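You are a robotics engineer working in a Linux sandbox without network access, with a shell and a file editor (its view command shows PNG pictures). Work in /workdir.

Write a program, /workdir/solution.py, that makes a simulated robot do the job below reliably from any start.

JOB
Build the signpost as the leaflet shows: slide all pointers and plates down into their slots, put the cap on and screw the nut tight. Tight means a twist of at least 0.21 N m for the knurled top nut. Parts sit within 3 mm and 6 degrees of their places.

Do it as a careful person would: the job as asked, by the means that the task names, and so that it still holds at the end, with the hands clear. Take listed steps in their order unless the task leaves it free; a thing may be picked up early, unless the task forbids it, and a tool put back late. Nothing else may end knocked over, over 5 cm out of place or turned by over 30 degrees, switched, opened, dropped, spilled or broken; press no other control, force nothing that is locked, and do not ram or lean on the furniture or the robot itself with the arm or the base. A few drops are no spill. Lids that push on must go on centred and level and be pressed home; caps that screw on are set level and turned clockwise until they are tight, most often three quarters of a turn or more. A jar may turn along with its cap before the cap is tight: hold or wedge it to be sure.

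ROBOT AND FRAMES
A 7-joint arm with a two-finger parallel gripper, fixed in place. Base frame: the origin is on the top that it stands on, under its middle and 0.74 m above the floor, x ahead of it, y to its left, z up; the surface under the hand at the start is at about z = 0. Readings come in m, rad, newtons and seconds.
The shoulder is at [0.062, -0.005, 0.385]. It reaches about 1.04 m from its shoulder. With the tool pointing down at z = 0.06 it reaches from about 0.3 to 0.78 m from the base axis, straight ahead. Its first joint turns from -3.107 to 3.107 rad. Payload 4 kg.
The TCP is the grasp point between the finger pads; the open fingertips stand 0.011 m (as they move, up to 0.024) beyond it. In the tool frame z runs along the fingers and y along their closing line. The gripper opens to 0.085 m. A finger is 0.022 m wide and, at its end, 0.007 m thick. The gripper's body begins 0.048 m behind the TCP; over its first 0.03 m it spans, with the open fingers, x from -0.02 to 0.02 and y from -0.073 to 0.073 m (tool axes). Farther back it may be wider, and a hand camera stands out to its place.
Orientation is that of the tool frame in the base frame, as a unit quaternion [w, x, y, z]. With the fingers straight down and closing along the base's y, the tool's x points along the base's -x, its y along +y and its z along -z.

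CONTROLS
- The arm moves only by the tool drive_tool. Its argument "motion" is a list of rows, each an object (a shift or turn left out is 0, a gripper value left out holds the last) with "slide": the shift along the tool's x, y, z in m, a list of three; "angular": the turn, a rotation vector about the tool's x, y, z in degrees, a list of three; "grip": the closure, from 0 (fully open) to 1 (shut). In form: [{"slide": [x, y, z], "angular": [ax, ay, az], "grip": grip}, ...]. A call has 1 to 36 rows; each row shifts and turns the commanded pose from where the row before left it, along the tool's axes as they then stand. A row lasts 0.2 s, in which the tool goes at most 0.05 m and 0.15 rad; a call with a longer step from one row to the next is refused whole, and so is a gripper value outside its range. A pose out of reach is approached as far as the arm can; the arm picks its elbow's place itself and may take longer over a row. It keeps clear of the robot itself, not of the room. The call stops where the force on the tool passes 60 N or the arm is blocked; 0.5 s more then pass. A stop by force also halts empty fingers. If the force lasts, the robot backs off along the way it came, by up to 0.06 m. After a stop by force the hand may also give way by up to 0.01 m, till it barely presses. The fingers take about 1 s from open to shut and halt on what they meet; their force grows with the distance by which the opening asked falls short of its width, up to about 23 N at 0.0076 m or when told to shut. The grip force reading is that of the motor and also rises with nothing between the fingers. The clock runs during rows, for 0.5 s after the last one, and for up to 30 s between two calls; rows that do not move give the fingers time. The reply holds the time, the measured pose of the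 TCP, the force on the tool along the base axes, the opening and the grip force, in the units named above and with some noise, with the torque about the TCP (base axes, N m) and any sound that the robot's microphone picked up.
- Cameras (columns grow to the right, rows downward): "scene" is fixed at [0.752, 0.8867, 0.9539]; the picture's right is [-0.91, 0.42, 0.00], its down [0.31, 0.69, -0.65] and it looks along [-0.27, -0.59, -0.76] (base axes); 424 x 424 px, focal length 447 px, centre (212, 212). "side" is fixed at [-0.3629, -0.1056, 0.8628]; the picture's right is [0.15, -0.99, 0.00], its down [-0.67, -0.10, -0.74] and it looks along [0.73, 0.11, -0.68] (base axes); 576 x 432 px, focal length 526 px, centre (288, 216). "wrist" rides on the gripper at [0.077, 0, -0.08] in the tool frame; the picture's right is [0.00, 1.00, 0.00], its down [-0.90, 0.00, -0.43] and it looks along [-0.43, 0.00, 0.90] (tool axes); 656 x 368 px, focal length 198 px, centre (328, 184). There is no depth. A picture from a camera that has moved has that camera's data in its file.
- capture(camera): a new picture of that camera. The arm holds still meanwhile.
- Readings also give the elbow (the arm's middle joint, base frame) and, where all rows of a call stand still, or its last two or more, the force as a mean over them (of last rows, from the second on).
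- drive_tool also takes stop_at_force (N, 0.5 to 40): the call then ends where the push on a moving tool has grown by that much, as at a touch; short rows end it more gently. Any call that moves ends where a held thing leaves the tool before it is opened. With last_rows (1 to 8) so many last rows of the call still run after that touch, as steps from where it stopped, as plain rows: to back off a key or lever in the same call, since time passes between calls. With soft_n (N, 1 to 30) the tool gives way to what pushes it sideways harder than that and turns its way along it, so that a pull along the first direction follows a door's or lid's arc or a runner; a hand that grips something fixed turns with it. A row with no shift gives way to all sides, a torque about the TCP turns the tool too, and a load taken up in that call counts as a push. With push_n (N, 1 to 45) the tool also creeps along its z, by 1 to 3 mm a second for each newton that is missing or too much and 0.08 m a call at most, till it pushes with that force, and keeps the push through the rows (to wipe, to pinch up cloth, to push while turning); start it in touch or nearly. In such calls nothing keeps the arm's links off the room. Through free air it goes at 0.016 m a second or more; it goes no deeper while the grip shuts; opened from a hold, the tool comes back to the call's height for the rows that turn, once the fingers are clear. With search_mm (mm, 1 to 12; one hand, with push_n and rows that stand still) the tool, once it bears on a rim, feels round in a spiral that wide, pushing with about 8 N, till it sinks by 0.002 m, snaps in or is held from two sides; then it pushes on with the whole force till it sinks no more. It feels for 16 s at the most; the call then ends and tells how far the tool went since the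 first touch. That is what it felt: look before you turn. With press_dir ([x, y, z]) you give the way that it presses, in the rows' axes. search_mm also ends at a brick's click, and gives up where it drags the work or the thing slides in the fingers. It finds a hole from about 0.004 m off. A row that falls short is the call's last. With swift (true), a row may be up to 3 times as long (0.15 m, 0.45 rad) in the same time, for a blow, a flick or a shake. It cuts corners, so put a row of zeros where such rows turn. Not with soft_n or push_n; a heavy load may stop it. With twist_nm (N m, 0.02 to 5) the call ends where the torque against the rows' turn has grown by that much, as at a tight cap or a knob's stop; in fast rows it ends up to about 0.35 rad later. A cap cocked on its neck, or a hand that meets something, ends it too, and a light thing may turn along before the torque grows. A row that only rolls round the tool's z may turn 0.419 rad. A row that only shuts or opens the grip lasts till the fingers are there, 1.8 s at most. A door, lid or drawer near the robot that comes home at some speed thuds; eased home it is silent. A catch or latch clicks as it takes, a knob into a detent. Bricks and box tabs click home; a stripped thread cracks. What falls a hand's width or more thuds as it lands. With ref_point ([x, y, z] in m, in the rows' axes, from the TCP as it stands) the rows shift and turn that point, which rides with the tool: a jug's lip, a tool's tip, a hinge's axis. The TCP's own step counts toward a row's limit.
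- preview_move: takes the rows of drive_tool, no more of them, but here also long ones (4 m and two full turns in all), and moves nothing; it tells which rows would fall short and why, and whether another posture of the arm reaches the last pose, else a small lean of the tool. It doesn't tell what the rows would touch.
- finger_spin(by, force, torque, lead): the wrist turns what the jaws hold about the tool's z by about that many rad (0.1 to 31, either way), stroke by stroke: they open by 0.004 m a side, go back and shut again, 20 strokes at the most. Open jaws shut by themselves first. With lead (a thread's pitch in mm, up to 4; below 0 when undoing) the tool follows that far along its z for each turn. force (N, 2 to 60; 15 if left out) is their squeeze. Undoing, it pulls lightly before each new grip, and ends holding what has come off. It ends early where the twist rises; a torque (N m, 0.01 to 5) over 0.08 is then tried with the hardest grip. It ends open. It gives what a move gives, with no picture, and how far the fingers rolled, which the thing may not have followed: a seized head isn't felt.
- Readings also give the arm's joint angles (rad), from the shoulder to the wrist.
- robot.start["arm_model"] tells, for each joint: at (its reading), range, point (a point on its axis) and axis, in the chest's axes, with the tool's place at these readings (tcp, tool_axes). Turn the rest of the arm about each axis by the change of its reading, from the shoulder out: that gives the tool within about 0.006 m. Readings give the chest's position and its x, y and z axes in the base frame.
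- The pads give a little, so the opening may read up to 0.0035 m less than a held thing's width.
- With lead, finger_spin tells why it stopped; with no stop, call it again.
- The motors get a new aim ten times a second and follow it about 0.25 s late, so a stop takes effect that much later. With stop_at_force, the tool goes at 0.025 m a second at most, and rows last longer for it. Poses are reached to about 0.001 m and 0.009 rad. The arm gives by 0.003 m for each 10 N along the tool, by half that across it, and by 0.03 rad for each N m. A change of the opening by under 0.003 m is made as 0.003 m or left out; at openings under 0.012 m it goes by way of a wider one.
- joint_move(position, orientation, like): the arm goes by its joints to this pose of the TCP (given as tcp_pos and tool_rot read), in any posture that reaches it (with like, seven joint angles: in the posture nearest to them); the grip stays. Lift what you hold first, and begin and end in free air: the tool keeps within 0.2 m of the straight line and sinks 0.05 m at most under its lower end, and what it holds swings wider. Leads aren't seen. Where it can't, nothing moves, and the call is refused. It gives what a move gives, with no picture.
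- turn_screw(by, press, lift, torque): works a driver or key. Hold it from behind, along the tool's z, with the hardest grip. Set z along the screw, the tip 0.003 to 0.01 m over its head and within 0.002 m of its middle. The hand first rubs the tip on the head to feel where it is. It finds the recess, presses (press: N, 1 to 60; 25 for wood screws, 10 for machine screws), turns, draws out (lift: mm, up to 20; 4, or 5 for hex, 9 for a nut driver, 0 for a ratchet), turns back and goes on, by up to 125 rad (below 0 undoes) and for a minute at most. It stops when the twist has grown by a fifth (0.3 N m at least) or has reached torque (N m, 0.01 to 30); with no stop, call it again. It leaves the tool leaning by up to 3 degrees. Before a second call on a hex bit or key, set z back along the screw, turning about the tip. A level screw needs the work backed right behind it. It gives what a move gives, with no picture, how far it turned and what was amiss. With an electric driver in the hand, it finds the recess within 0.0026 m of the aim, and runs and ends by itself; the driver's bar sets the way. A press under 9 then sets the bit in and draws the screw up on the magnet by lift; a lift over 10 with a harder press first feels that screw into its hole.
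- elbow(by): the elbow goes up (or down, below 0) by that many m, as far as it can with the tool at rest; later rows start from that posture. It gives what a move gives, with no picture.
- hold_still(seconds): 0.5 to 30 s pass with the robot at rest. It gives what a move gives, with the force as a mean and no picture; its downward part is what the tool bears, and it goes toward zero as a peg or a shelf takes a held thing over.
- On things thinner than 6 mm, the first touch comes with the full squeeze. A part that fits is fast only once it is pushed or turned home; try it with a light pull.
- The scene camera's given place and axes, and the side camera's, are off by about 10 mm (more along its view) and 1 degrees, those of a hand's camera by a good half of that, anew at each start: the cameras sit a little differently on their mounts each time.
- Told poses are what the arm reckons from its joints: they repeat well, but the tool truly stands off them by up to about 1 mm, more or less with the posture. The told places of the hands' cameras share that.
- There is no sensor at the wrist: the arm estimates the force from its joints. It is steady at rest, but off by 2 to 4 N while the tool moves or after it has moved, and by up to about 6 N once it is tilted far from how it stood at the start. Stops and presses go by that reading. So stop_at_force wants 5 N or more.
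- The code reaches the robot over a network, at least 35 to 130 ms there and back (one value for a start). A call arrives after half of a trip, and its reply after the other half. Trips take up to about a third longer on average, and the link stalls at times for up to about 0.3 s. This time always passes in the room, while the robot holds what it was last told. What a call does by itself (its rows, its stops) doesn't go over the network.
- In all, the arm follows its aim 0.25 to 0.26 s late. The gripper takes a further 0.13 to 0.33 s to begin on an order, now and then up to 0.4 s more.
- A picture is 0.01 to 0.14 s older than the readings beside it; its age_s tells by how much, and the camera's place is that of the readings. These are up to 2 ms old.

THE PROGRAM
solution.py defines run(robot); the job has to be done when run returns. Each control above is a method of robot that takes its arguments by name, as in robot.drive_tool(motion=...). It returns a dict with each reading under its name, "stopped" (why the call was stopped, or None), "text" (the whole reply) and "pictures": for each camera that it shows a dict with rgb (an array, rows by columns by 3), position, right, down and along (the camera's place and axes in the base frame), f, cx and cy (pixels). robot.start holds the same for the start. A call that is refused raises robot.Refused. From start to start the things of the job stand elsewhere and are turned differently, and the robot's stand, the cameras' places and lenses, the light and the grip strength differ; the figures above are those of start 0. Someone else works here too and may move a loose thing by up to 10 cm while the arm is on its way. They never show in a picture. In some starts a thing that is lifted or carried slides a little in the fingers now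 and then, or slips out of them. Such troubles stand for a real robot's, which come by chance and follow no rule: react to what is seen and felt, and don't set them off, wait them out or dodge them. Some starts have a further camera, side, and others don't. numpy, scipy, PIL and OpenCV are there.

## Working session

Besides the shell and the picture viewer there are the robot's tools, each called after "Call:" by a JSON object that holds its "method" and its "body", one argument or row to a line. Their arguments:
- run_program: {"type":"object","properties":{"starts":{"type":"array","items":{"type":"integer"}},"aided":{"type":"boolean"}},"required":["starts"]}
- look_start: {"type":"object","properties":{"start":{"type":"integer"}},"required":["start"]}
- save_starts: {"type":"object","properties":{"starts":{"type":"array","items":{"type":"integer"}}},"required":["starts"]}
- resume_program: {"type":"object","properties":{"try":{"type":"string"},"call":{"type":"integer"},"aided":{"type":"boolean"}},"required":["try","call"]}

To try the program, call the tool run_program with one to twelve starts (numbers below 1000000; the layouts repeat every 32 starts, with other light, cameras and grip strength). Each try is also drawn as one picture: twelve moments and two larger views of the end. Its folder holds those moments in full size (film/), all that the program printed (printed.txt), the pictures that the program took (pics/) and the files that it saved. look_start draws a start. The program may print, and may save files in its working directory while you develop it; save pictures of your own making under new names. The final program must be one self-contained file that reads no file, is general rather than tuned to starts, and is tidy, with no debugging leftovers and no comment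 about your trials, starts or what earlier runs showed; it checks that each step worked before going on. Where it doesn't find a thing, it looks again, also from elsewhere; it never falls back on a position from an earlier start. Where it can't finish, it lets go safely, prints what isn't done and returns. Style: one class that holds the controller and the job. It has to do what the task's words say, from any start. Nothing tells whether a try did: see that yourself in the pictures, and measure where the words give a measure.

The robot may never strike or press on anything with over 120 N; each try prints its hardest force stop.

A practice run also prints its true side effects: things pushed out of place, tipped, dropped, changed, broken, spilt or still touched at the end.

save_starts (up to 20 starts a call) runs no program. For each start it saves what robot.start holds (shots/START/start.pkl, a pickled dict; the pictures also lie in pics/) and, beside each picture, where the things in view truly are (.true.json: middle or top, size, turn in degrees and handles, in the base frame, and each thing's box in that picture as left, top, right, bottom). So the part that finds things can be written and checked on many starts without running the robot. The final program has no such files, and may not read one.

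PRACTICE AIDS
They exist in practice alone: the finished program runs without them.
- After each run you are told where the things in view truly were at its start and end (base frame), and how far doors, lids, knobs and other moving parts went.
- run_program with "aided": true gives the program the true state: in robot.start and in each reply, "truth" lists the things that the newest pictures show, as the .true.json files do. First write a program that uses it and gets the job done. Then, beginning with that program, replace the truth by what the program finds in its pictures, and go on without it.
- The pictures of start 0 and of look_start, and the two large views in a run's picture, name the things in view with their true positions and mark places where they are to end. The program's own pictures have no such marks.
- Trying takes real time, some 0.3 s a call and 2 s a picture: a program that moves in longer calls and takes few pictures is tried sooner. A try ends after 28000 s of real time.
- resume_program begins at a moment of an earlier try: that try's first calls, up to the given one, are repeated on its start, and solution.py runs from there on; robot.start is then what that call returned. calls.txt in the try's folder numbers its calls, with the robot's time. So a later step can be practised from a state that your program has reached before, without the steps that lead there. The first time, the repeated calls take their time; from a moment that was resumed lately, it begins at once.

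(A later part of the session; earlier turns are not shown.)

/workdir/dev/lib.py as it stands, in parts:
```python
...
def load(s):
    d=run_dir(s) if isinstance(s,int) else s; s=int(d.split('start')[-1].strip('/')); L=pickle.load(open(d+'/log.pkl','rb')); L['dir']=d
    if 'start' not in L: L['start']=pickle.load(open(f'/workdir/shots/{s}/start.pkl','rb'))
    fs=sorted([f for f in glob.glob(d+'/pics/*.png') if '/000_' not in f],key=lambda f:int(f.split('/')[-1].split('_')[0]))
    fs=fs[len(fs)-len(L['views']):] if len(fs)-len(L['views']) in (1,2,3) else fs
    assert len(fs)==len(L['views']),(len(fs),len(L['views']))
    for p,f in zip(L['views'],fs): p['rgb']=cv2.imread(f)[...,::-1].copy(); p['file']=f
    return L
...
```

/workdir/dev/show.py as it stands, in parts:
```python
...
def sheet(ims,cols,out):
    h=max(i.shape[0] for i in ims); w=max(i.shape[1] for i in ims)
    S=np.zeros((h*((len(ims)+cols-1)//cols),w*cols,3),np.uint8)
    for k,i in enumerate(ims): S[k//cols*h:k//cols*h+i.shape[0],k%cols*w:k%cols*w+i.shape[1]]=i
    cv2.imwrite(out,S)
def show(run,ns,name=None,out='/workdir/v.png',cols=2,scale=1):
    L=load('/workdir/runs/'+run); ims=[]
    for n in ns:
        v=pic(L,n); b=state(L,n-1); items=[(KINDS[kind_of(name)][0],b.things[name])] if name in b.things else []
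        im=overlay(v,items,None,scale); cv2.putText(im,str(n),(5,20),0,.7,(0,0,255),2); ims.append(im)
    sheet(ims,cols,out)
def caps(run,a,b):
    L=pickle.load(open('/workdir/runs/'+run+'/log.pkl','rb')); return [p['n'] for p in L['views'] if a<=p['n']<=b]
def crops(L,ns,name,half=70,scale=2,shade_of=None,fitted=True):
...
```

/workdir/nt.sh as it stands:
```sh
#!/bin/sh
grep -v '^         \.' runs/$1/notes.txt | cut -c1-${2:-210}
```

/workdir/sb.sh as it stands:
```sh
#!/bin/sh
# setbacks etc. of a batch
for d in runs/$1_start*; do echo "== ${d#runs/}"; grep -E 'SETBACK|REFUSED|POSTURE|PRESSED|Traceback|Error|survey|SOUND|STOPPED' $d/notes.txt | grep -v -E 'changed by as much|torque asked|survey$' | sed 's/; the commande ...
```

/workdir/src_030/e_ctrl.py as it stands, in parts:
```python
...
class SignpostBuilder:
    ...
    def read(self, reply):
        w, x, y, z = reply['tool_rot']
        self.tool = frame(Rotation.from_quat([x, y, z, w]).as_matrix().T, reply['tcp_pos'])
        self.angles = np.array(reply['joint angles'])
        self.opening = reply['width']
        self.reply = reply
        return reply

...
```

Call:
{"method": "run_program", "body": {
  "starts": [54,55,59,60,61,62,63,56,50,49,39,40],
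  "aided": true
}}

```text
start 54: the program ran to its end; ended at 1151 s after 556 calls; force stops 0; side effects: none; picture: runs/030_start54/film.png
truly, at the start (base frame, m): yellow pointer middle [0.402, 0.017, 0.028], turned -126.0 degrees; pink pointer middle [0.215, 0.031, 0.04], turned -83.0 degrees; brown pointer middle [0.298, 0.299, 0.028], turned 71.0 degrees; blue pointer middle [0.137, 0.725, 0.028], turned 82.0 degrees; red pointer middle [0.342, 0.603, 0.028], turned -5.0 degrees; green pointer middle [0.428, 0.808, 0.028], turned 74.0 degrees; snowflake plate middle [0.383, 0.317, 0.051], turned 4.0 degrees; house name plate middle [0.388, 0.228, 0.051], turned 4.0 degrees; post cap middle [0.395, 0.44, 0.008], turned -153.0 degrees; knurled top nut middle [0.487, 0.31, 0.013], turned -128.0 degrees
truly, at the end (base frame, m): yellow pointer middle [0.26, 0.286, 0.186], turned -90.0 degrees; pink pointer middle [0.26, 0.286, 0.131], turned -90.0 degrees; brown pointer middle [0.26, 0.286, 0.076], turned -90.0 degrees; blue pointer middle [0.26, 0.514, 0.186], turned 90.0 degrees; red pointer middle [0.26, 0.514, 0.131], turned 90.0 degrees; green pointer middle [0.26, 0.514, 0.076], turned 90.0 degrees; snowflake plate middle [0.277, 0.4, 0.091], turned 0.0 degrees; house name plate middle [0.277, 0.4, 0.174], turned 0.0 degrees; post cap middle [0.26, 0.4, 0.225], turned 180.0 degrees; knurled top nut middle [0.26, 0.4, 0.246], turned -94.0 degrees; plate stand middle [0.386, 0.273, 0.013], turned 94.0 degrees
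Setback: the knurled top nut has been moved.

start 55: the program ran to its end; ended at 1259 s after 654 calls; force stops 0; side effects: none; picture: runs/030_start55/film.png
truly, at the start (base frame, m): yellow pointer middle [0.372, 0.147, 0.028], turned 127.0 degrees; pink pointer middle [0.211, -0.058, 0.028], turned -137.0 degrees; brown pointer middle [0.23, -0.3, 0.04], turned -74.0 degrees; blue pointer middle [0.278, 0.518, 0.04], turned -85.0 degrees; red pointer middle [0.097, 0.439, 0.028], turned 79.0 degrees; green pointer middle [0.235, 0.136, 0.034], turned 116.0 degrees; snowflake plate middle [0.33, 0.01, 0.051], turned 0.0 degrees; house name plate middle [0.33, -0.08, 0.051], turned 0.0 degrees; post cap middle [0.42, -0.039, 0.008], turned 3.0 degrees; knurled top nut middle [0.132, 0.238, 0.013], turned 35.0 degrees
truly, at the end (base frame, m): yellow pointer middle [0.21, -0.014, 0.186], turned -90.0 degrees; pink pointer middle [0.21, -0.014, 0.131], turned -90.0 degrees; brown pointer middle [0.21, -0.014, 0.076], turned -90.0 degrees; blue pointer middle [0.21, 0.214, 0.186], turned 90.0 degrees; red pointer middle [0.21, 0.214, 0.131], turned 90.0 degrees; green pointer middle [0.21, 0.214, 0.076], turned 90.0 degrees; snowflake plate middle [0.227, 0.1, 0.091], turned 0.0 degrees; house name plate middle [0.227, 0.1, 0.174], turned 0.0 degrees; post cap middle [0.21, 0.1, 0.225], turned 0.0 degrees; knurled top nut middle [0.21, 0.1, 0.246], turned -17.0 degrees; plate stand middle [0.33, -0.035, 0.013], turned 90.0 degrees
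Setback: the arm stopped: stopped in row 5: the held thing left the tool; the commanded pose is now the measured one.
Setback: the knurled top nut would not go in.
Setback: the arm stopped: stopped in row 6: the held thing left the tool; the commanded pose is now the measured one.

start 59: the program ran to its end; ended at 1225 s after 585 calls; force stops 0; side effects: none; picture: runs/030_start59/film.png
truly, at the start (base frame, m): yellow pointer middle [0.47, -0.325, 0.034], turned -97.0 degrees; pink pointer middle [0.789, -0.161, 0.033], turned 87.0 degrees; brown pointer middle [0.725, -0.349, 0.035], turned 14.0 degrees; blue pointer middle [0.267, -0.134, 0.028], turned 90.0 degrees; red pointer middle [0.068, -0.238, 0.028], turned -179.0 degrees; green pointer middle [0.187, -0.452, 0.028], turned -171.0 degrees; snowflake plate middle [0.61, -0.194, 0.051], turned 91.0 degrees; house name plate middle [0.7, -0.193, 0.051], turned 91.0 degrees; post cap middle [0.389, -0.344, 0.008], turned -125.0 degrees; knurled top nut middle [0.335, -0.271, 0.013], turned 100.0 degrees
truly, at the end (base frame, m): yellow pointer middle [0.614, -0.34, 0.186], turned 0.0 degrees; pink pointer middle [0.614, -0.34, 0.131], turned 0.0 degrees; brown pointer middle [0.614, -0.34, 0.076], turned 0.0 degrees; blue pointer middle [0.386, -0.34, 0.186], turned -180.0 degrees; red pointer middle [0.386, -0.34, 0.131], turned -180.0 degrees; green pointer middle [0.386, -0.34, 0.076], turned -180.0 degrees; snowflake plate middle [0.5, -0.323, 0.091], turned 90.0 degrees; house name plate middle [0.5, -0.323, 0.174], turned 90.0 degrees; post cap middle [0.5, -0.34, 0.225], turned -90.0 degrees; knurled top nut middle [0.5, -0.34, 0.246], turned 66.0 degrees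; plate stand middle [0.655, -0.194, 0.013], turned -179.0 degrees
Setback: the post cap is not in the hand.

start 60: the program ran to its end; ended at 1128 s after 538 calls; force stops 0; side effects: none; picture: runs/030_start60/film.png
truly, at the start (base frame, m): yellow pointer middle [0.317, 0.107, 0.04], turned -121.0 degrees; pink pointer middle [0.291, 0.286, 0.028], turned 53.0 degrees; brown pointer middle [0.403, -0.157, 0.028], turned -100.0 degrees; blue pointer middle [0.734, 0.529, 0.028], turned 49.0 degrees; red pointer middle [0.924, 0.29, 0.028], turned -15.0 degrees; green pointer middle [0.672, 0.142, 0.028], turned -78.0 degrees; snowflake plate middle [0.545, 0.053, 0.051], turned -43.0 degrees; house name plate middle [0.484, -0.013, 0.051], turned -43.0 degrees; post cap middle [0.7, 0.273, 0.008], turned -28.0 degrees; knurled top nut middle [0.733, 0.341, 0.013], turned -30.0 degrees; plate stand middle [0.514, 0.02, 0.013], turned 47.0 degrees
truly, at the end (base frame, m): yellow pointer middle [0.457, 0.16, 0.186], turned -135.0 degrees; pink pointer middle [0.457, 0.16, 0.131], turned -135.0 degrees; brown pointer middle [0.457, 0.16, 0.076], turned -135.0 degrees; blue pointer middle [0.618, 0.321, 0.186], turned 45.0 degrees; red pointer middle [0.618, 0.321, 0.131], turned 45.0 degrees; green pointer middle [0.618, 0.321, 0.076], turned 45.0 degrees; snowflake plate middle [0.55, 0.229, 0.091], turned -45.0 degrees; house name plate middle [0.55, 0.229, 0.174], turned -45.0 degrees; post cap middle [0.538, 0.24, 0.225], turned -45.0 degrees; knurled top nut middle [0.537, 0.241, 0.246], turned -35.0 degrees; plate stand middle [0.514, 0.02, 0.013], turned 47.0 degrees; pointer stand middle [0.317, 0.151, 0.014], turned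 63.0 degrees

start 61: the program ran to its end; ended at 1195 s after 594 calls; force stops 0; side effects: none; picture: runs/030_start61/film.png
truly, at the start (base frame, m): yellow pointer middle [0.326, -0.27, 0.028], turned 75.0 degrees; pink pointer middle [0.142, -0.275, 0.04], turned -71.0 degrees; brown pointer middle [0.221, -0.229, 0.04], turned -70.0 degrees; blue pointer middle [0.329, 0.303, 0.028], turned 0.0 degrees; red pointer middle [0.377, 0.475, 0.028], turned 52.0 degrees; green pointer middle [0.265, 0.181, 0.034], turned -5.0 degrees; snowflake plate middle [0.348, 0.04, 0.051], turned 31.0 degrees; house name plate middle [0.394, -0.037, 0.051], turned 31.0 degrees; post cap middle [0.154, 0.376, 0.008], turned -124.0 degrees; knurled top nut middle [0.133, 0.465, 0.013], turned 18.0 degrees
truly, at the end (base frame, m): yellow pointer middle [0.21, 0.036, 0.186], turned -90.0 degrees; pink pointer middle [0.21, 0.036, 0.131], turned -90.0 degrees; brown pointer middle [0.21, 0.036, 0.076], turned -90.0 degrees; blue pointer middle [0.21, 0.264, 0.186], turned 90.0 degrees; red pointer middle [0.21, 0.264, 0.131], turned 90.0 degrees; green pointer middle [0.21, 0.264, 0.076], turned 90.0 degrees; snowflake plate middle [0.227, 0.15, 0.091], turned 0.0 degrees; house name plate middle [0.227, 0.15, 0.174], turned 0.0 degrees; post cap middle [0.21, 0.15, 0.225], turned 90.0 degrees; knurled top nut middle [0.21, 0.15, 0.246], turned 11.0 degrees; plate stand middle [0.371, 0.001, 0.013], turned 121.0 degrees

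start 62: the program ran to its end; ended at 382 s after 217 calls; force stops 0; side effects: none; picture: runs/030_start62/film.png
truly, at the start (base frame, m): yellow pointer middle [0.431, -0.141, 0.033], turned -2.0 degrees; pink pointer middle [0.378, 0.252, 0.028], turned 126.0 degrees; brown pointer middle [0.264, -0.188, 0.04], turned -87.0 degrees; blue pointer middle [0.309, 0.578, 0.04], turned 84.0 degrees; red pointer middle [0.155, 0.45, 0.028], turned -66.0 degrees; green pointer middle [0.217, 0.219, 0.034], turned -100.0 degrees; snowflake plate middle [0.418, 0.109, 0.051], turned 8.0 degrees; house name plate middle [0.431, 0.02, 0.051], turned 8.0 degrees; post cap middle [0.549, 0.475, 0.008], turned -139.0 degrees; knurled top nut middle [0.343, 0.074, 0.013], turned -160.0 degrees
truly, at the end (base frame, m): yellow pointer middle [0.431, -0.141, 0.033], turned -2.0 degrees; pink pointer middle [0.378, 0.252, 0.028], turned 126.0 degrees; brown pointer middle [0.26, 0.086, 0.174], turned -90.0 degrees; blue pointer middle [0.309, 0.578, 0.04], turned 84.0 degrees; red pointer middle [0.155, 0.45, 0.028], turned -66.0 degrees; green pointer middle [0.26, 0.314, 0.076], turned 90.0 degrees; snowflake plate middle [0.418, 0.109, 0.051], turned 8.0 degrees; house name plate middle [0.431, 0.02, 0.051], turned 8.0 degrees; post cap middle [0.549, 0.475, 0.008], turned -139.0 degrees; knurled top nut middle [0.343, 0.074, 0.013], turned -160.0 degrees; plate stand middle [0.425, 0.065, 0.013], turned 98.0 degrees; pointer stand middle [0.263, -0.176, 0.014], turned 93.0 degrees
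Setback: no clear way for the arm.
Setback: no clear way for the arm.
Setback: no clear way for the arm.
Setback: no clear way for the arm.
Setback: no clear way for the arm.
Setback: no clear way for the arm.
Setback: no clear way for the arm.
Setback: no clear way for the arm.
Setback: no clear way for the arm.
Setback: no clear way for the arm.
Setback: no clear way for the arm.
Setback: no clear way for the arm.
Setback: no clear way for the arm.
Setback: no clear way for the arm.
Setback: no clear way for the arm.
Setback: no clear way for the arm.
Setback: no clear way for the arm.
Setback: no clear way for the arm.
Setback: no clear way for the arm.
Setback: no clear way for the arm.
Not done: brown pointer, red pointer, pink pointer, blue pointer, yellow pointer, snowflake plate, house name plate, post cap, knurled top nut

start 63: the program ran to its end; ended at 1158 s after 555 calls; force stops 0; side effects: none; picture: runs/030_start63/film.png
truly, at the start (base frame, m): yellow pointer middle [0.339, -0.146, 0.028], turned 56.0 degrees; pink pointer middle [0.378, -0.002, 0.04], turned 45.0 degrees; brown pointer middle [0.435, 0.155, 0.028], turned 47.0 degrees; blue pointer middle [0.83, 0.482, 0.04], turned 42.0 degrees; red pointer middle [0.777, 0.189, 0.028], turned 42.0 degrees; green pointer middle [0.659, 0.32, 0.028], turned -101.0 degrees; snowflake plate middle [0.607, 0.154, 0.051], turned -39.0 degrees; house name plate middle [0.551, 0.084, 0.051], turned -39.0 degrees; post cap middle [0.662, 0.548, 0.008], turned 2.0 degrees; knurled top nut middle [0.736, 0.597, 0.013], turned 138.0 degrees
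truly, at the end (base frame, m): yellow pointer middle [0.457, 0.16, 0.186], turned -135.0 degrees; pink pointer middle [0.457, 0.16, 0.131], turned -135.0 degrees; brown pointer middle [0.457, 0.16, 0.076], turned -135.0 degrees; blue pointer middle [0.618, 0.321, 0.186], turned 45.0 degrees; red pointer middle [0.618, 0.321, 0.131], turned 45.0 degrees; green pointer middle [0.618, 0.321, 0.076], turned 45.0 degrees; snowflake plate middle [0.55, 0.229, 0.091], turned -45.0 degrees; house name plate middle [0.55, 0.229, 0.174], turned -45.0 degrees; post cap middle [0.537, 0.241, 0.225], turned 45.0 degrees; knurled top nut middle [0.537, 0.241, 0.246], turned -117.0 degrees; plate stand middle [0.579, 0.119, 0.013], turned 51.0 degrees

start 56: the program ran to its end; ended at 467 s after 255 calls; force stops 0; side effects: none; picture: runs/030_start56/film.png
truly, at the start (base frame, m): yellow pointer middle [0.464, -0.151, 0.005], turned 32.0 degrees; pink pointer middle [0.253, -0.078, 0.04], turned -98.0 degrees; brown pointer middle [0.445, 0.167, 0.028], turned 100.0 degrees; blue pointer middle [0.248, 0.402, 0.031], turned -107.0 degrees; red pointer middle [0.402, 0.701, 0.028], turned -104.0 degrees; green pointer middle [0.218, 0.665, 0.04], turned 159.0 degrees; snowflake plate middle [0.367, 0.188, 0.051], turned 4.0 degrees; house name plate middle [0.373, 0.099, 0.051], turned 4.0 degrees; post cap middle [0.469, 0.418, 0.008], turned -166.0 degrees; knurled top nut middle [0.213, 0.193, 0.013], turned 122.0 degrees; plate stand middle [0.37, 0.144, 0.013], turned 94.0 degrees
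truly, at the end (base frame, m): yellow pointer middle [0.464, -0.151, 0.005], turned 32.0 degrees; pink pointer middle [0.253, -0.078, 0.04], turned -98.0 degrees; brown pointer middle [0.26, 0.186, 0.148], turned -90.0 degrees; blue pointer middle [0.561, 0.249, 0.028], turned -90.0 degrees; red pointer middle [0.402, 0.701, 0.028], turned -104.0 degrees; green pointer middle [0.26, 0.414, 0.076], turned 90.0 degrees; snowflake plate middle [0.367, 0.188, 0.051], turned 4.0 degrees; house name plate middle [0.373, 0.099, 0.051], turned 4.0 degrees; post cap middle [0.469, 0.418, 0.008], turned -166.0 degrees; knurled top nut middle [0.561, 0.049, 0.013], turned 60.0 degrees; plate stand middle [0.37, 0.144, 0.013], turned 94.0 degrees; pointer stand middle [0.31, -0.074, 0.014], turned 82.0 degrees
Setback: no clear way for the arm.
Setback: no clear way for the arm.
Setback: no clear way for the arm.
Setback: no clear way for the arm.
Setback: no clear way for the arm.
Setback: no clear way for the arm.
Setback: no clear way for the arm.
Setback: no clear way for the arm.
Setback: no clear way for the arm.
Setback: no clear way for the arm.
Setback: no clear way for the arm.
Setback: no clear way for the arm.
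Setback: no clear way for the arm.
Setback: no clear way for the arm.
Setback: no clear way for the arm.
Setback: no clear way for the arm.
Setback: no clear way for the arm.
Setback: no clear way for the arm.
Setback: no clear way for the arm.
Setback: no clear way for the arm.
Not done: brown pointer, red pointer, pink pointer, blue pointer, yellow pointer, snowflake plate, house name plate, post cap, knurled top nut

start 50: the program ran to its end; ended at 1125 s after 518 calls; force stops 0; side effects: none; picture: runs/030_start50/film.png
truly, at the start (base frame, m): yellow pointer middle [0.506, 0.089, 0.028], turned -13.0 degrees; pink pointer middle [0.053, 0.32, 0.04], turned 10.0 degrees; brown pointer middle [0.066, 0.291, 0.04], turned -170.0 degrees; blue pointer middle [0.42, 0.347, 0.028], turned -164.0 degrees; red pointer middle [0.827, 0.115, 0.028], turned -33.0 degrees; green pointer middle [0.7, 0.36, 0.04], turned 0.0 degrees; snowflake plate middle [0.33, 0.223, 0.051], turned -100.0 degrees; house name plate middle [0.242, 0.239, 0.051], turned -100.0 degrees; post cap middle [0.653, 0.113, 0.008], turned -86.0 degrees; knurled top nut middle [0.271, 0.139, 0.013], turned 116.0 degrees
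truly, at the end (base frame, m): yellow pointer middle [0.336, 0.289, 0.186], turned 180.0 degrees; pink pointer middle [0.336, 0.29, 0.131], turned 180.0 degrees; brown pointer middle [0.336, 0.29, 0.076], turned 180.0 degrees; blue pointer middle [0.564, 0.29, 0.186], turned 0.0 degrees; red pointer middle [0.564, 0.29, 0.131], turned 0.0 degrees; green pointer middle [0.564, 0.29, 0.076], turned 0.0 degrees; snowflake plate middle [0.45, 0.272, 0.091], turned -90.0 degrees; house name plate middle [0.45, 0.273, 0.174], turned -90.0 degrees; post cap middle [0.45, 0.29, 0.225], turned -90.0 degrees; knurled top nut middle [0.45, 0.29, 0.246], turned -53.0 degrees; plate stand middle [0.286, 0.231, 0.013], turned -10.0 degrees; pointer stand middle [0.688, 0.305, 0.014], turned 0.0 degrees

start 49: the program ran to its end; ended at 1769 s after 919 calls; force stops 0; side effects: none; picture: runs/030_start49/film.png
truly, at the start (base frame, m): yellow pointer middle [-0.017, -0.245, 0.028], turned 171.0 degrees; pink pointer middle [0.288, -0.111, 0.04], turned 131.0 degrees; brown pointer middle [0.059, -0.389, 0.028], turned -135.0 degrees; blue pointer middle [0.702, -0.587, 0.019], turned 70.0 degrees; red pointer middle [0.517, -0.742, 0.028], turned -31.0 degrees; green pointer middle [0.415, -0.502, 0.028], turned 135.0 degrees; snowflake plate middle [0.239, -0.434, 0.051], turned -121.0 degrees; house name plate middle [0.162, -0.387, 0.051], turned -121.0 degrees; post cap middle [0.237, -0.319, 0.008], turned 110.0 degrees; knurled top nut middle [0.488, -0.515, 0.013], turned -123.0 degrees
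truly, at the end (base frame, m): yellow pointer middle [0.301, -0.316, 0.186], turned 135.0 degrees; pink pointer middle [0.302, -0.315, 0.131], turned 135.0 degrees; brown pointer middle [0.301, -0.316, 0.076], turned 135.0 degrees; blue pointer middle [0.462, -0.476, 0.186], turned -45.0 degrees; red pointer middle [0.463, -0.476, 0.131], turned -45.0 degrees; green pointer middle [0.462, -0.477, 0.076], turned -45.0 degrees; snowflake plate middle [0.37, -0.408, 0.091], turned -135.0 degrees; house name plate middle [0.369, -0.408, 0.174], turned -135.0 degrees; post cap middle [0.382, -0.395, 0.225], turned 45.0 degrees; knurled top nut middle [0.382, -0.396, 0.246], turned -150.0 degrees; plate stand middle [0.201, -0.41, 0.013], turned -31.0 degrees; pointer stand middle [0.256, -0.157, 0.014], turned -49.0 degrees
Setback: the arm stopped: the held thing left the tool; the commanded pose is now the measured one.
Setback: the arm stopped: the held thing left the tool; the commanded pose is now the measured one.
Setback: the arm stopped: stopped in row 2: the held thing left the tool; the commanded pose is now the measured one.
Setback: the brown pointer would not go in.
Setback: the arm stopped: the held thing left the tool; the commanded pose is now the measured one.
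Setback: the arm stopped: the held thing left the tool; the commanded pose is now the measured one.

start 39: the program ran to its end; ended at 1181 s after 578 calls; force stops 0; side effects: none; picture: runs/030_start39/film.png
truly, at the start (base frame, m): yellow pointer middle [0.241, 0.173, 0.034], turned -176.0 degrees; pink pointer middle [0.475, 0.123, 0.04], turned 89.0 degrees; brown pointer middle [0.387, 0.197, 0.04], turned 101.0 degrees; blue pointer middle [0.353, -0.592, 0.04], turned -87.0 degrees; red pointer middle [0.299, -0.595, 0.04], turned -87.0 degrees; green pointer middle [0.148, -0.324, 0.028], turned 76.0 degrees; snowflake plate middle [0.237, -0.159, 0.051], turned -168.0 degrees; house name plate middle [0.219, -0.071, 0.051], turned -168.0 degrees; post cap middle [0.116, -0.539, 0.008], turned 47.0 degrees; knurled top nut middle [0.287, -0.402, 0.013], turned -80.0 degrees
truly, at the end (base frame, m): yellow pointer middle [0.34, -0.086, 0.186], turned 90.0 degrees; pink pointer middle [0.34, -0.086, 0.131], turned 90.0 degrees; brown pointer middle [0.34, -0.086, 0.076], turned 90.0 degrees; blue pointer middle [0.34, -0.314, 0.186], turned -90.0 degrees; red pointer middle [0.34, -0.314, 0.131], turned -90.0 degrees; green pointer middle [0.34, -0.314, 0.076], turned -90.0 degrees; snowflake plate middle [0.323, -0.2, 0.091], turned 180.0 degrees; house name plate middle [0.323, -0.2, 0.174], turned 180.0 degrees; post cap middle [0.34, -0.2, 0.225], turned 90.0 degrees; knurled top nut middle [0.34, -0.2, 0.246], turned -72.0 degrees; plate stand middle [0.228, -0.115, 0.013], turned -78.0 degrees

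start 40: the program ran to its end; ended at 1376 s after 712 calls; force stops 0; side effects: none; picture: runs/030_start40/film.png
truly, at the start (base frame, m): yellow pointer middle [0.542, 0.349, 0.028], turned 104.0 degrees; pink pointer middle [0.78, 0.021, 0.028], turned 60.0 degrees; brown pointer middle [0.747, 0.174, 0.04], turned 77.0 degrees; blue pointer middle [0.245, -0.373, 0.028], turned -148.0 degrees; red pointer middle [0.407, -0.121, 0.031], turned -142.0 degrees; green pointer middle [0.281, -0.175, 0.028], turned 131.0 degrees; snowflake plate middle [0.402, 0.14, 0.051], turned 112.0 degrees; house name plate middle [0.486, 0.174, 0.051], turned 112.0 degrees; post cap middle [0.346, 0.002, 0.008], turned -145.0 degrees; knurled top nut middle [0.521, 0.041, 0.013], turned -66.0 degrees
truly, at the end (base frame, m): yellow pointer middle [0.533, 0.052, 0.186], turned 45.0 degrees; pink pointer middle [0.533, 0.052, 0.131], turned 45.0 degrees; brown pointer middle [0.533, 0.052, 0.076], turned 45.0 degrees; blue pointer middle [0.372, -0.109, 0.186], turned -135.0 degrees; red pointer middle [0.372, -0.109, 0.131], turned -135.0 degrees; green pointer middle [0.372, -0.109, 0.076], turned -135.0 degrees; snowflake plate middle [0.44, -0.016, 0.091], turned 135.0 degrees; house name plate middle [0.441, -0.016, 0.174], turned 135.0 degrees; post cap middle [0.371, 0.111, 0.02], turned 101.0 degrees; knurled top nut middle [0.63, -0.065, 0.013], turned -72.0 degrees; plate stand middle [0.444, 0.158, 0.013], turned -159.0 degrees; pointer stand middle [0.71, 0.109, 0.014], turned -110.0 degrees; pointer stand middle [0.187, -0.251, 0.014], turned -135.0 degrees
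Setback: the arm stopped: stopped in row 6: the held thing left the tool; the commanded pose is now the measured one.
Setback: the arm stopped: the held thing left the tool; the commanded pose is now the measured one.
Setback: the arm stopped: the held thing left the tool; the commanded pose is now the measured one.
Setback: the arm stopped: the held thing left the tool; the commanded pose is now the measured one.
Setback: the arm stopped: the held thing left the tool; the commanded pose is now the measured one.
Setback: no hold on the post cap was in reach.
Setback: no clear way for the arm.
Setback: no clear way for the arm.
Setback: no clear way for the arm.
Setback: no clear way for the arm.
Setback: no hold on the post cap was in reach.
Setback: no clear way for the arm.
Setback: no clear way for the arm.
Setback: no clear way for the arm.
Setback: no hold on the post cap was in reach.
Setback: no hold on the post cap was in reach.
Setback: no clear way for the arm.
Setback: no clear way for the arm.
Setback: no clear way for the arm.
Setback: no clear way for the arm.
Setback: no clear way for the arm.
Setback: no clear way for the arm.
Setback: no clear way for the arm.
Not done: post cap, knurled top nut
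```

```bash
cd /workdir; ./sb.sh 030 150 | grep -v -E 'REFUSED|POSTURE|left the tool$'; grep -H -E 'DRAGGED|explored' runs/030_*/notes.txt | cut -c6-90; tail -qn1 runs/030_*/notes.txt | tr '\n' ' '
```

```text
== 030_start39
== 030_start40
[ 123] 44 SETBACK the arm stopped: stopped in row 6: the held thing left the tool @ build make_way pick move
[ 165] 60 SETBACK the arm stopped: the held thing left the tool @ build make_way park go_to_best travel swing
[ 327] 146 SETBACK the arm stopped: the held thing left the tool @ build fit_in over_seat go_to_best travel swing
[ 700] 336 PRESSED red pointer 0.022000000000000002
[1039] 558 SETBACK the arm stopped: the held thing left the tool @ build fit_in over_seat go_to_best travel swing
[1071] 572 SETBACK the arm stopped: the held thing left the tool @ build fit_in over_seat go_to_best travel swing
[1091] 582 SETBACK no hold on the post cap was in reach @ build fetch pick
[1109] 589 SETBACK no clear way for the arm @ build fetch pick drag go_to_best
[1122] 595 SETBACK no clear way for the arm @ build fetch pick drag go_to_best
[1136] 601 SETBACK no clear way for the arm @ build fetch pick drag go_to_best
[1156] 608 SETBACK no clear way for the arm @ build fetch pick drag go_to_best
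[1166] 613 SETBACK no hold on the post cap was in reach @ build fetch pick
[1181] 619 SETBACK no clear way for the arm @ build fetch pick drag go_to_best
[1200] 626 SETBACK no clear way for the arm @ build fetch pick drag go_to_best
[1213] 632 SETBACK no clear way for the arm @ build fetch pick drag go_to_best
[1244] 644 SETBACK no hold on the post cap was in reach @ build fetch pick
[1265] 653 SETBACK no hold on the post cap was in reach @ build fetch pick
[1282] 660 SETBACK no clear way for the arm @ build fetch pick drag go_to_best
[1295] 666 SETBACK no clear way for the arm @ build fetch pick drag go_to_best
[1310] 672 SETBACK no clear way for the arm @ build fetch pick drag go_to_best
[1329] 679 SETBACK no clear way for the arm @ build fetch pick drag go_to_best
[1342] 685 SETBACK no clear way for the arm @ build fetch pick drag go_to_best
[1356] 691 SETBACK no clear way for the arm @ build fetch pick drag go_to_best
[1374] 698 SETBACK no clear way for the arm @ build fetch pick drag go_to_best
== 030_start49
[ 196] 78 SETBACK the arm stopped: the held thing left the tool @ build fit_in over_seat go_to_best travel swing
[ 338] 148 SETBACK the arm stopped: the held thing left the tool @ build fit_in over_seat go_to_best travel swing
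[ 556] 255 PRESSED green pointer 0.074
[ 608] 279 SETBACK the arm stopped: stopped in row 2: the held thing left the tool @ build make_way park gauge move
[ 723] 361 SETBACK the brown pointer would not go in @ build fit_in
[ 812] 411 PRESSED brown pointer 0.074
[ 903] 469 PRESSED red pointer 0.049999999999999996
[ 994] 538 PRESSED pink pointer 0.023000000000000003
[1029] 554 SETBACK the arm stopped: the held thing left the tool @ build fetch park go_to_best travel swing
[1083] 578 SETBACK the arm stopped: the held thing left the tool @ build fetch park go_to_best travel swing
== 030_start50
== 030_start54
[  43] 21 survey | house 0.38 d[ 1 -3  3] yaw-1 tilt1/0 | secon 0.40 [289. 744.  14.]
[ 320] 153 PRESSED brown pointer 0.071
[ 417] 202 PRESSED red pointer 0.022000000000000002
[ 845] 482 SETBACK the knurled top nut has been moved @ build fetch pick
== 030_start55
[ 862] 495 SETBACK the arm stopped: stopped in row 5: the held thing left the tool @ build fetch pick move
[ 962] 571 SETBACK the knurled top nut would not go in @ build fit_in
[ 982] 584 SETBACK the arm stopped: stopped in row 6: the held thing left the tool @ build fetch pick move
== 030_start56
[ 383] 178 SETBACK no clear way for the arm @ build send_home press_down go_to_best
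[ 387] 182 SETBACK no clear way for the arm @ build send_home press_down go_to_best
[ 392] 186 SETBACK no clear way for the arm @ build send_home press_down go_to_best
[ 396] 190 SETBACK no clear way for the arm @ build send_home press_down go_to_best
[ 400] 194 SETBACK no clear way for the arm @ build send_home press_down go_to_best
[ 404] 198 SETBACK no clear way for the arm @ build send_home press_down go_to_best
[ 409] 202 SETBACK no clear way for the arm @ build send_home press_down go_to_best
[ 413] 206 SETBACK no clear way for the arm @ build send_home press_down go_to_best
[ 418] 210 SETBACK no clear way for the arm @ build send_home press_down go_to_best
[ 422] 214 SETBACK no clear way for the arm @ build send_home press_down go_to_best
[ 426] 218 SETBACK no clear way for the arm @ build send_home press_down go_to_best
[ 431] 222 SETBACK no clear way for the arm @ build send_home press_down go_to_best
[ 435] 226 SETBACK no clear way for the arm @ build send_home press_down go_to_best
[ 439] 230 SETBACK no clear way for the arm @ build send_home press_down go_to_best
[ 444] 234 SETBACK no clear way for the arm @ build send_home press_down go_to_best
[ 448] 238 SETBACK no clear way for the arm @ build send_home press_down go_to_best
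[ 452] 242 SETBACK no clear way for the arm @ build send_home press_down go_to_best
[ 457] 246 SETBACK no clear way for the arm @ build send_home press_down go_to_best
[ 461] 250 SETBACK no clear way for the arm @ build send_home press_down go_to_best
[ 465] 254 SETBACK no clear way for the arm @ build send_home press_down go_to_best
== 030_start59
[  57] 24 survey | house 0.43 d[ 4 -1 -1] yaw0 tilt0/0 | brown 0.42 d[-2  2  1] yaw-1 tilt3/4 | secon 0.42 [ 869. -317.   14.]
[ 216] 85 SETBACK the post cap is not in the hand @ build make_way pick check_grip
== 030_start60
[  65] 27 survey | secon 0.43 [875. 429.  14.]
== 030_start61
== 030_start62
[  46] 22 survey | leafl 0.45 d[ 38 -12  -1] yaw-171 tilt0/0 | house 0.34 d[ 3 -1  1] yaw-2 tilt4/0
[ 226] 97 PRESSED green pointer 0.072
[ 299] 140 SETBACK no clear way for the arm @ build send_home press_down go_to_best
[ 303] 144 SETBACK no clear way for the arm @ build send_home press_down go_to_best
[ 308] 148 SETBACK no clear way for the arm @ build send_home press_down go_to_best
[ 312] 152 SETBACK no clear way for the arm @ build send_home press_down go_to_best
[ 316] 156 SETBACK no clear way for the arm @ build send_home press_down go_to_best
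[ 321] 160 SETBACK no clear way for the arm @ build send_home press_down go_to_best
[ 325] 164 SETBACK no clear way for the arm @ build send_home press_down go_to_best
[ 329] 168 SETBACK no clear way for the arm @ build send_home press_down go_to_best
[ 333] 172 SETBACK no clear way for the arm @ build send_home press_down go_to_best
[ 338] 176 SETBACK no clear way for the arm @ build send_home press_down go_to_best
[ 342] 180 SETBACK no clear way for the arm @ build send_home press_down go_to_best
[ 346] 184 SETBACK no clear way for the arm @ build send_home press_down go_to_best
[ 350] 188 SETBACK no clear way for the arm @ build send_home press_down go_to_best
[ 355] 192 SETBACK no clear way for the arm @ build send_home press_down go_to_best
[ 359] 196 SETBACK no clear way for the arm @ build send_home press_down go_to_best
[ 363] 200 SETBACK no clear way for the arm @ build send_home press_down go_to_best
[ 368] 204 SETBACK no clear way for the arm @ build send_home press_down go_to_best
[ 372] 208 SETBACK no clear way for the arm @ build send_home press_down go_to_best
[ 376] 212 SETBACK no clear way for the arm @ build send_home press_down go_to_best
[ 380] 216 SETBACK no clear way for the arm @ build send_home press_down go_to_best
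== 030_start63
030_start39/notes.txt:[ 636|1115] 332   explored 3
030_start39/notes.txt:[ 641|1120] 333   explored 2
030_start39/notes.txt:[ 656|1140] 340   explored 2
030_start40/notes.txt:[ 379| 769] 166   explored 2
030_start40/notes.txt:[ 382| 775] 167   explored 2
030_start40/notes.txt:[ 383| 779] 168   explored 2
030_start40/notes.txt:[ 528| 967] 243   explored 3
030_start40/notes.txt:[ 575|1028] 266   explored 3
030_start40/notes.txt:[ 598|1052] 275   explored 3
030_start40/notes.txt:[1037|1622] 557   explored 5
030_start40/notes.txt:[1244|1887] 644 DRAGGED post cap [0.343 0.054 0.001]
030_start49/notes.txt:[ 426| 843] 185   explored 3
030_start49/notes.txt:[ 505| 940] 221   explored 2
030_start49/notes.txt:[ 790|1351] 404   explored 4
030_start49/notes.txt:[ 812|1377] 411   explored 4
030_start49/notes.txt:[ 908|1514] 472   explored 2
030_start50/notes.txt:[ 538| 940] 276   explored 3
030_start50/notes.txt:[ 558| 958] 283   explored 2
030_start54/notes.txt:[  81| 324] 25   explored 2
030_start54/notes.txt:[ 265| 577] 119   explored 4
030_start54/notes.txt:[ 320| 656] 153   explored 2
030_start55/notes.txt:[ 618|1097] 328   explored 2
030_start56/notes.txt:[  44| 288] 21   explored 2
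030_start56/notes.txt:[ 130| 391] 46   explored 2
030_start56/notes.txt:[ 236| 564] 103   explored 4
030_start56/notes.txt:[ 258| 586] 110   explored 5
030_start56/notes.txt:[ 280| 611] 121   explored 3
030_start59/notes.txt:[ 161| 444] 56   explored 2
030_start59/notes.txt:[ 914|1453] 517   explored 3
030_start59/notes.txt:[ 932|1473] 526   explored 2
030_start60/notes.txt:[ 369| 718] 159   explored 2
030_start60/notes.txt:[ 740|1199] 400   explored 3
030_start60/notes.txt:[ 746|1209] 402   explored 2
030_start62/notes.txt:[  46| 324] 22   explored 2
030_start62/notes.txt:[ 173| 480] 65   explored 3
[1181|1854] end 10 [1376|2052] end 8 [1769|2581] end 10 [1124|1687] end 10 [1151|1761] end 10 [1259|1997] end 10 [ 467| 857] end 1 [1225|1846] end 10 [1128|1705] end 10 [1194|1813] end 10 [ 382| 769] end 1 [1158|1795] end 10 
```

```bash
cd /workdir && export OMP_NUM_THREADS=1 OPENBLAS_NUM_THREADS=1 && ./nt.sh 030_start40 130 | grep -v SETBACK | tail -32; python - <<'E'
exec(open('dev/show.py').read())
L=load('/workdir/runs/030_start40'); ns=caps('030_start40',560,670); print(ns)
ims=crops(L,ns,'post cap',50,3)
sheet(ims[:4]+ims[4:8]+ims[-10:-6],4,'v.png')
print([ (t['centre'],t['yaw'],t['tilt']) for p in L['views'] if p['n'] in ns[2::5] for t in p['truth'] or [] if t['name']=='post cap'])
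E
```

```text
[ 999|1580] 539   steps 9 sight [ 0.1 -0.2] [ 0.  -0.3] [0.1 0.1]
[1004|1587] call 540 drive_tool STOPPED stopped in row 19: the force on the tool changed by as much as was asked; the commanded po
[1006|1589] 542  let go
[1009|1592] 544 height house name plate 0.0 d[0 0 0] yaw-0 tilt0/0
[1018|1603] 548 locate post cap d[ 0  1 -1] yaw0 tilt0/0 0.85 
[1037|1621] 557  picked (x0 z25 l-0) last [0.85, 1, 0.82]
[1037|1622] 557   explored 5
[1039|1625] call 558 joint_move STOPPED the held thing left the tool; the commanded pose is now the measured one
[1053|1641] 563 locate post cap d[1 1 0] yaw-0 tilt1/0 0.87 
[1068|1661] 571  picked (x-2 z27 l-15) last [0.85, 1, 0.86]
[1071|1665] call 572 joint_move STOPPED the held thing left the tool; the commanded pose is now the measured one
[1091|1693] 582 locate post cap d[ 3  0 -6] yaw-4 tilt1/37 0.56 
[1105|1711] 588 locate post cap d[ 3  0 -7] yaw-2 tilt1/37 0.65 
[1118|1728] 594 locate post cap d[ 0  1 -7] yaw2 tilt1/37 0.66 
[1133|1746] 600 locate post cap d[  3  -2 -12] yaw-7 tilt2/37 0.6 
[1152|1770] 607 locate post cap d[ 2  0 -9] yaw-1 tilt2/37 0.63 
[1166|1789] 613 locate post cap d[ 0  1 -5] yaw2 tilt1/37 0.68 
[1177|1805] 618 locate post cap d[  3  -1 -12] yaw-5 tilt2/37 0.58 
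[1196|1828] 625 locate post cap d[ 2  0 -8] yaw-1 tilt1/37 0.64 
[1210|1846] 631 locate post cap d[ 0  1 -9] yaw1 tilt2/37 0.67 
[1224|1866] 637 locate post cap d[  2  -4 -11] yaw-14 tilt2/37 0.6 
[1240|1883] call 642 drive_tool STOPPED stopped in row 6: the force on the tool changed by as much as was asked; the commanded pos
[1244|1887] 644 DRAGGED post cap [0.343 0.054 0.001]
[1265|1913] 653 locate post cap d[ 1 -2 -6] yaw-1 tilt1/37 0.53 
[1278|1929] 659 locate post cap d[ 2  0 -8] yaw-2 tilt0/37 0.63 
[1292|1946] 665 locate post cap d[ 0  1 -9] yaw1 tilt1/37 0.69 
[1306|1965] 671 locate post cap d[  1  -4 -13] yaw-10 tilt2/37 0.62 
[1325|1988] 678 locate post cap d[ 2  0 -9] yaw1 tilt1/37 0.62 
[1338|2005] 684 locate post cap d[ 1  1 -7] yaw2 tilt1/37 0.68 
[1353|2024] 690 locate post cap d[  3  -2 -12] yaw-8 tilt2/37 0.62 
[1371|2045] 697 locate post cap d[ 2  0 -8] yaw-3 tilt2/37 0.65 
[1376|2052] end 8
[561, 563, 567, 575, 577, 580, 582, 585, 588, 592, 594, 598, 600, 604, 607, 611, 613, 616, 618, 622, 625, 629, 631, 635, 637, 647, 649, 651, 653, 656, 659, 663, 665, 669]
[([0.31, 0.038, 0.008], -133.0, 0), ([0.371, 0.11, 0.02], 100.0, 37), ([0.371, 0.11, 0.02], 100.0, 37), ([0.371, 0.11, 0.02], 100.0, 37), ([0.371, 0.11, 0.02], 100.0, 37), ([0.371, 0.111, 0.02], 101.0, 37), ([0.371, 0.111, 0.02], 101.0, 37)]
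```

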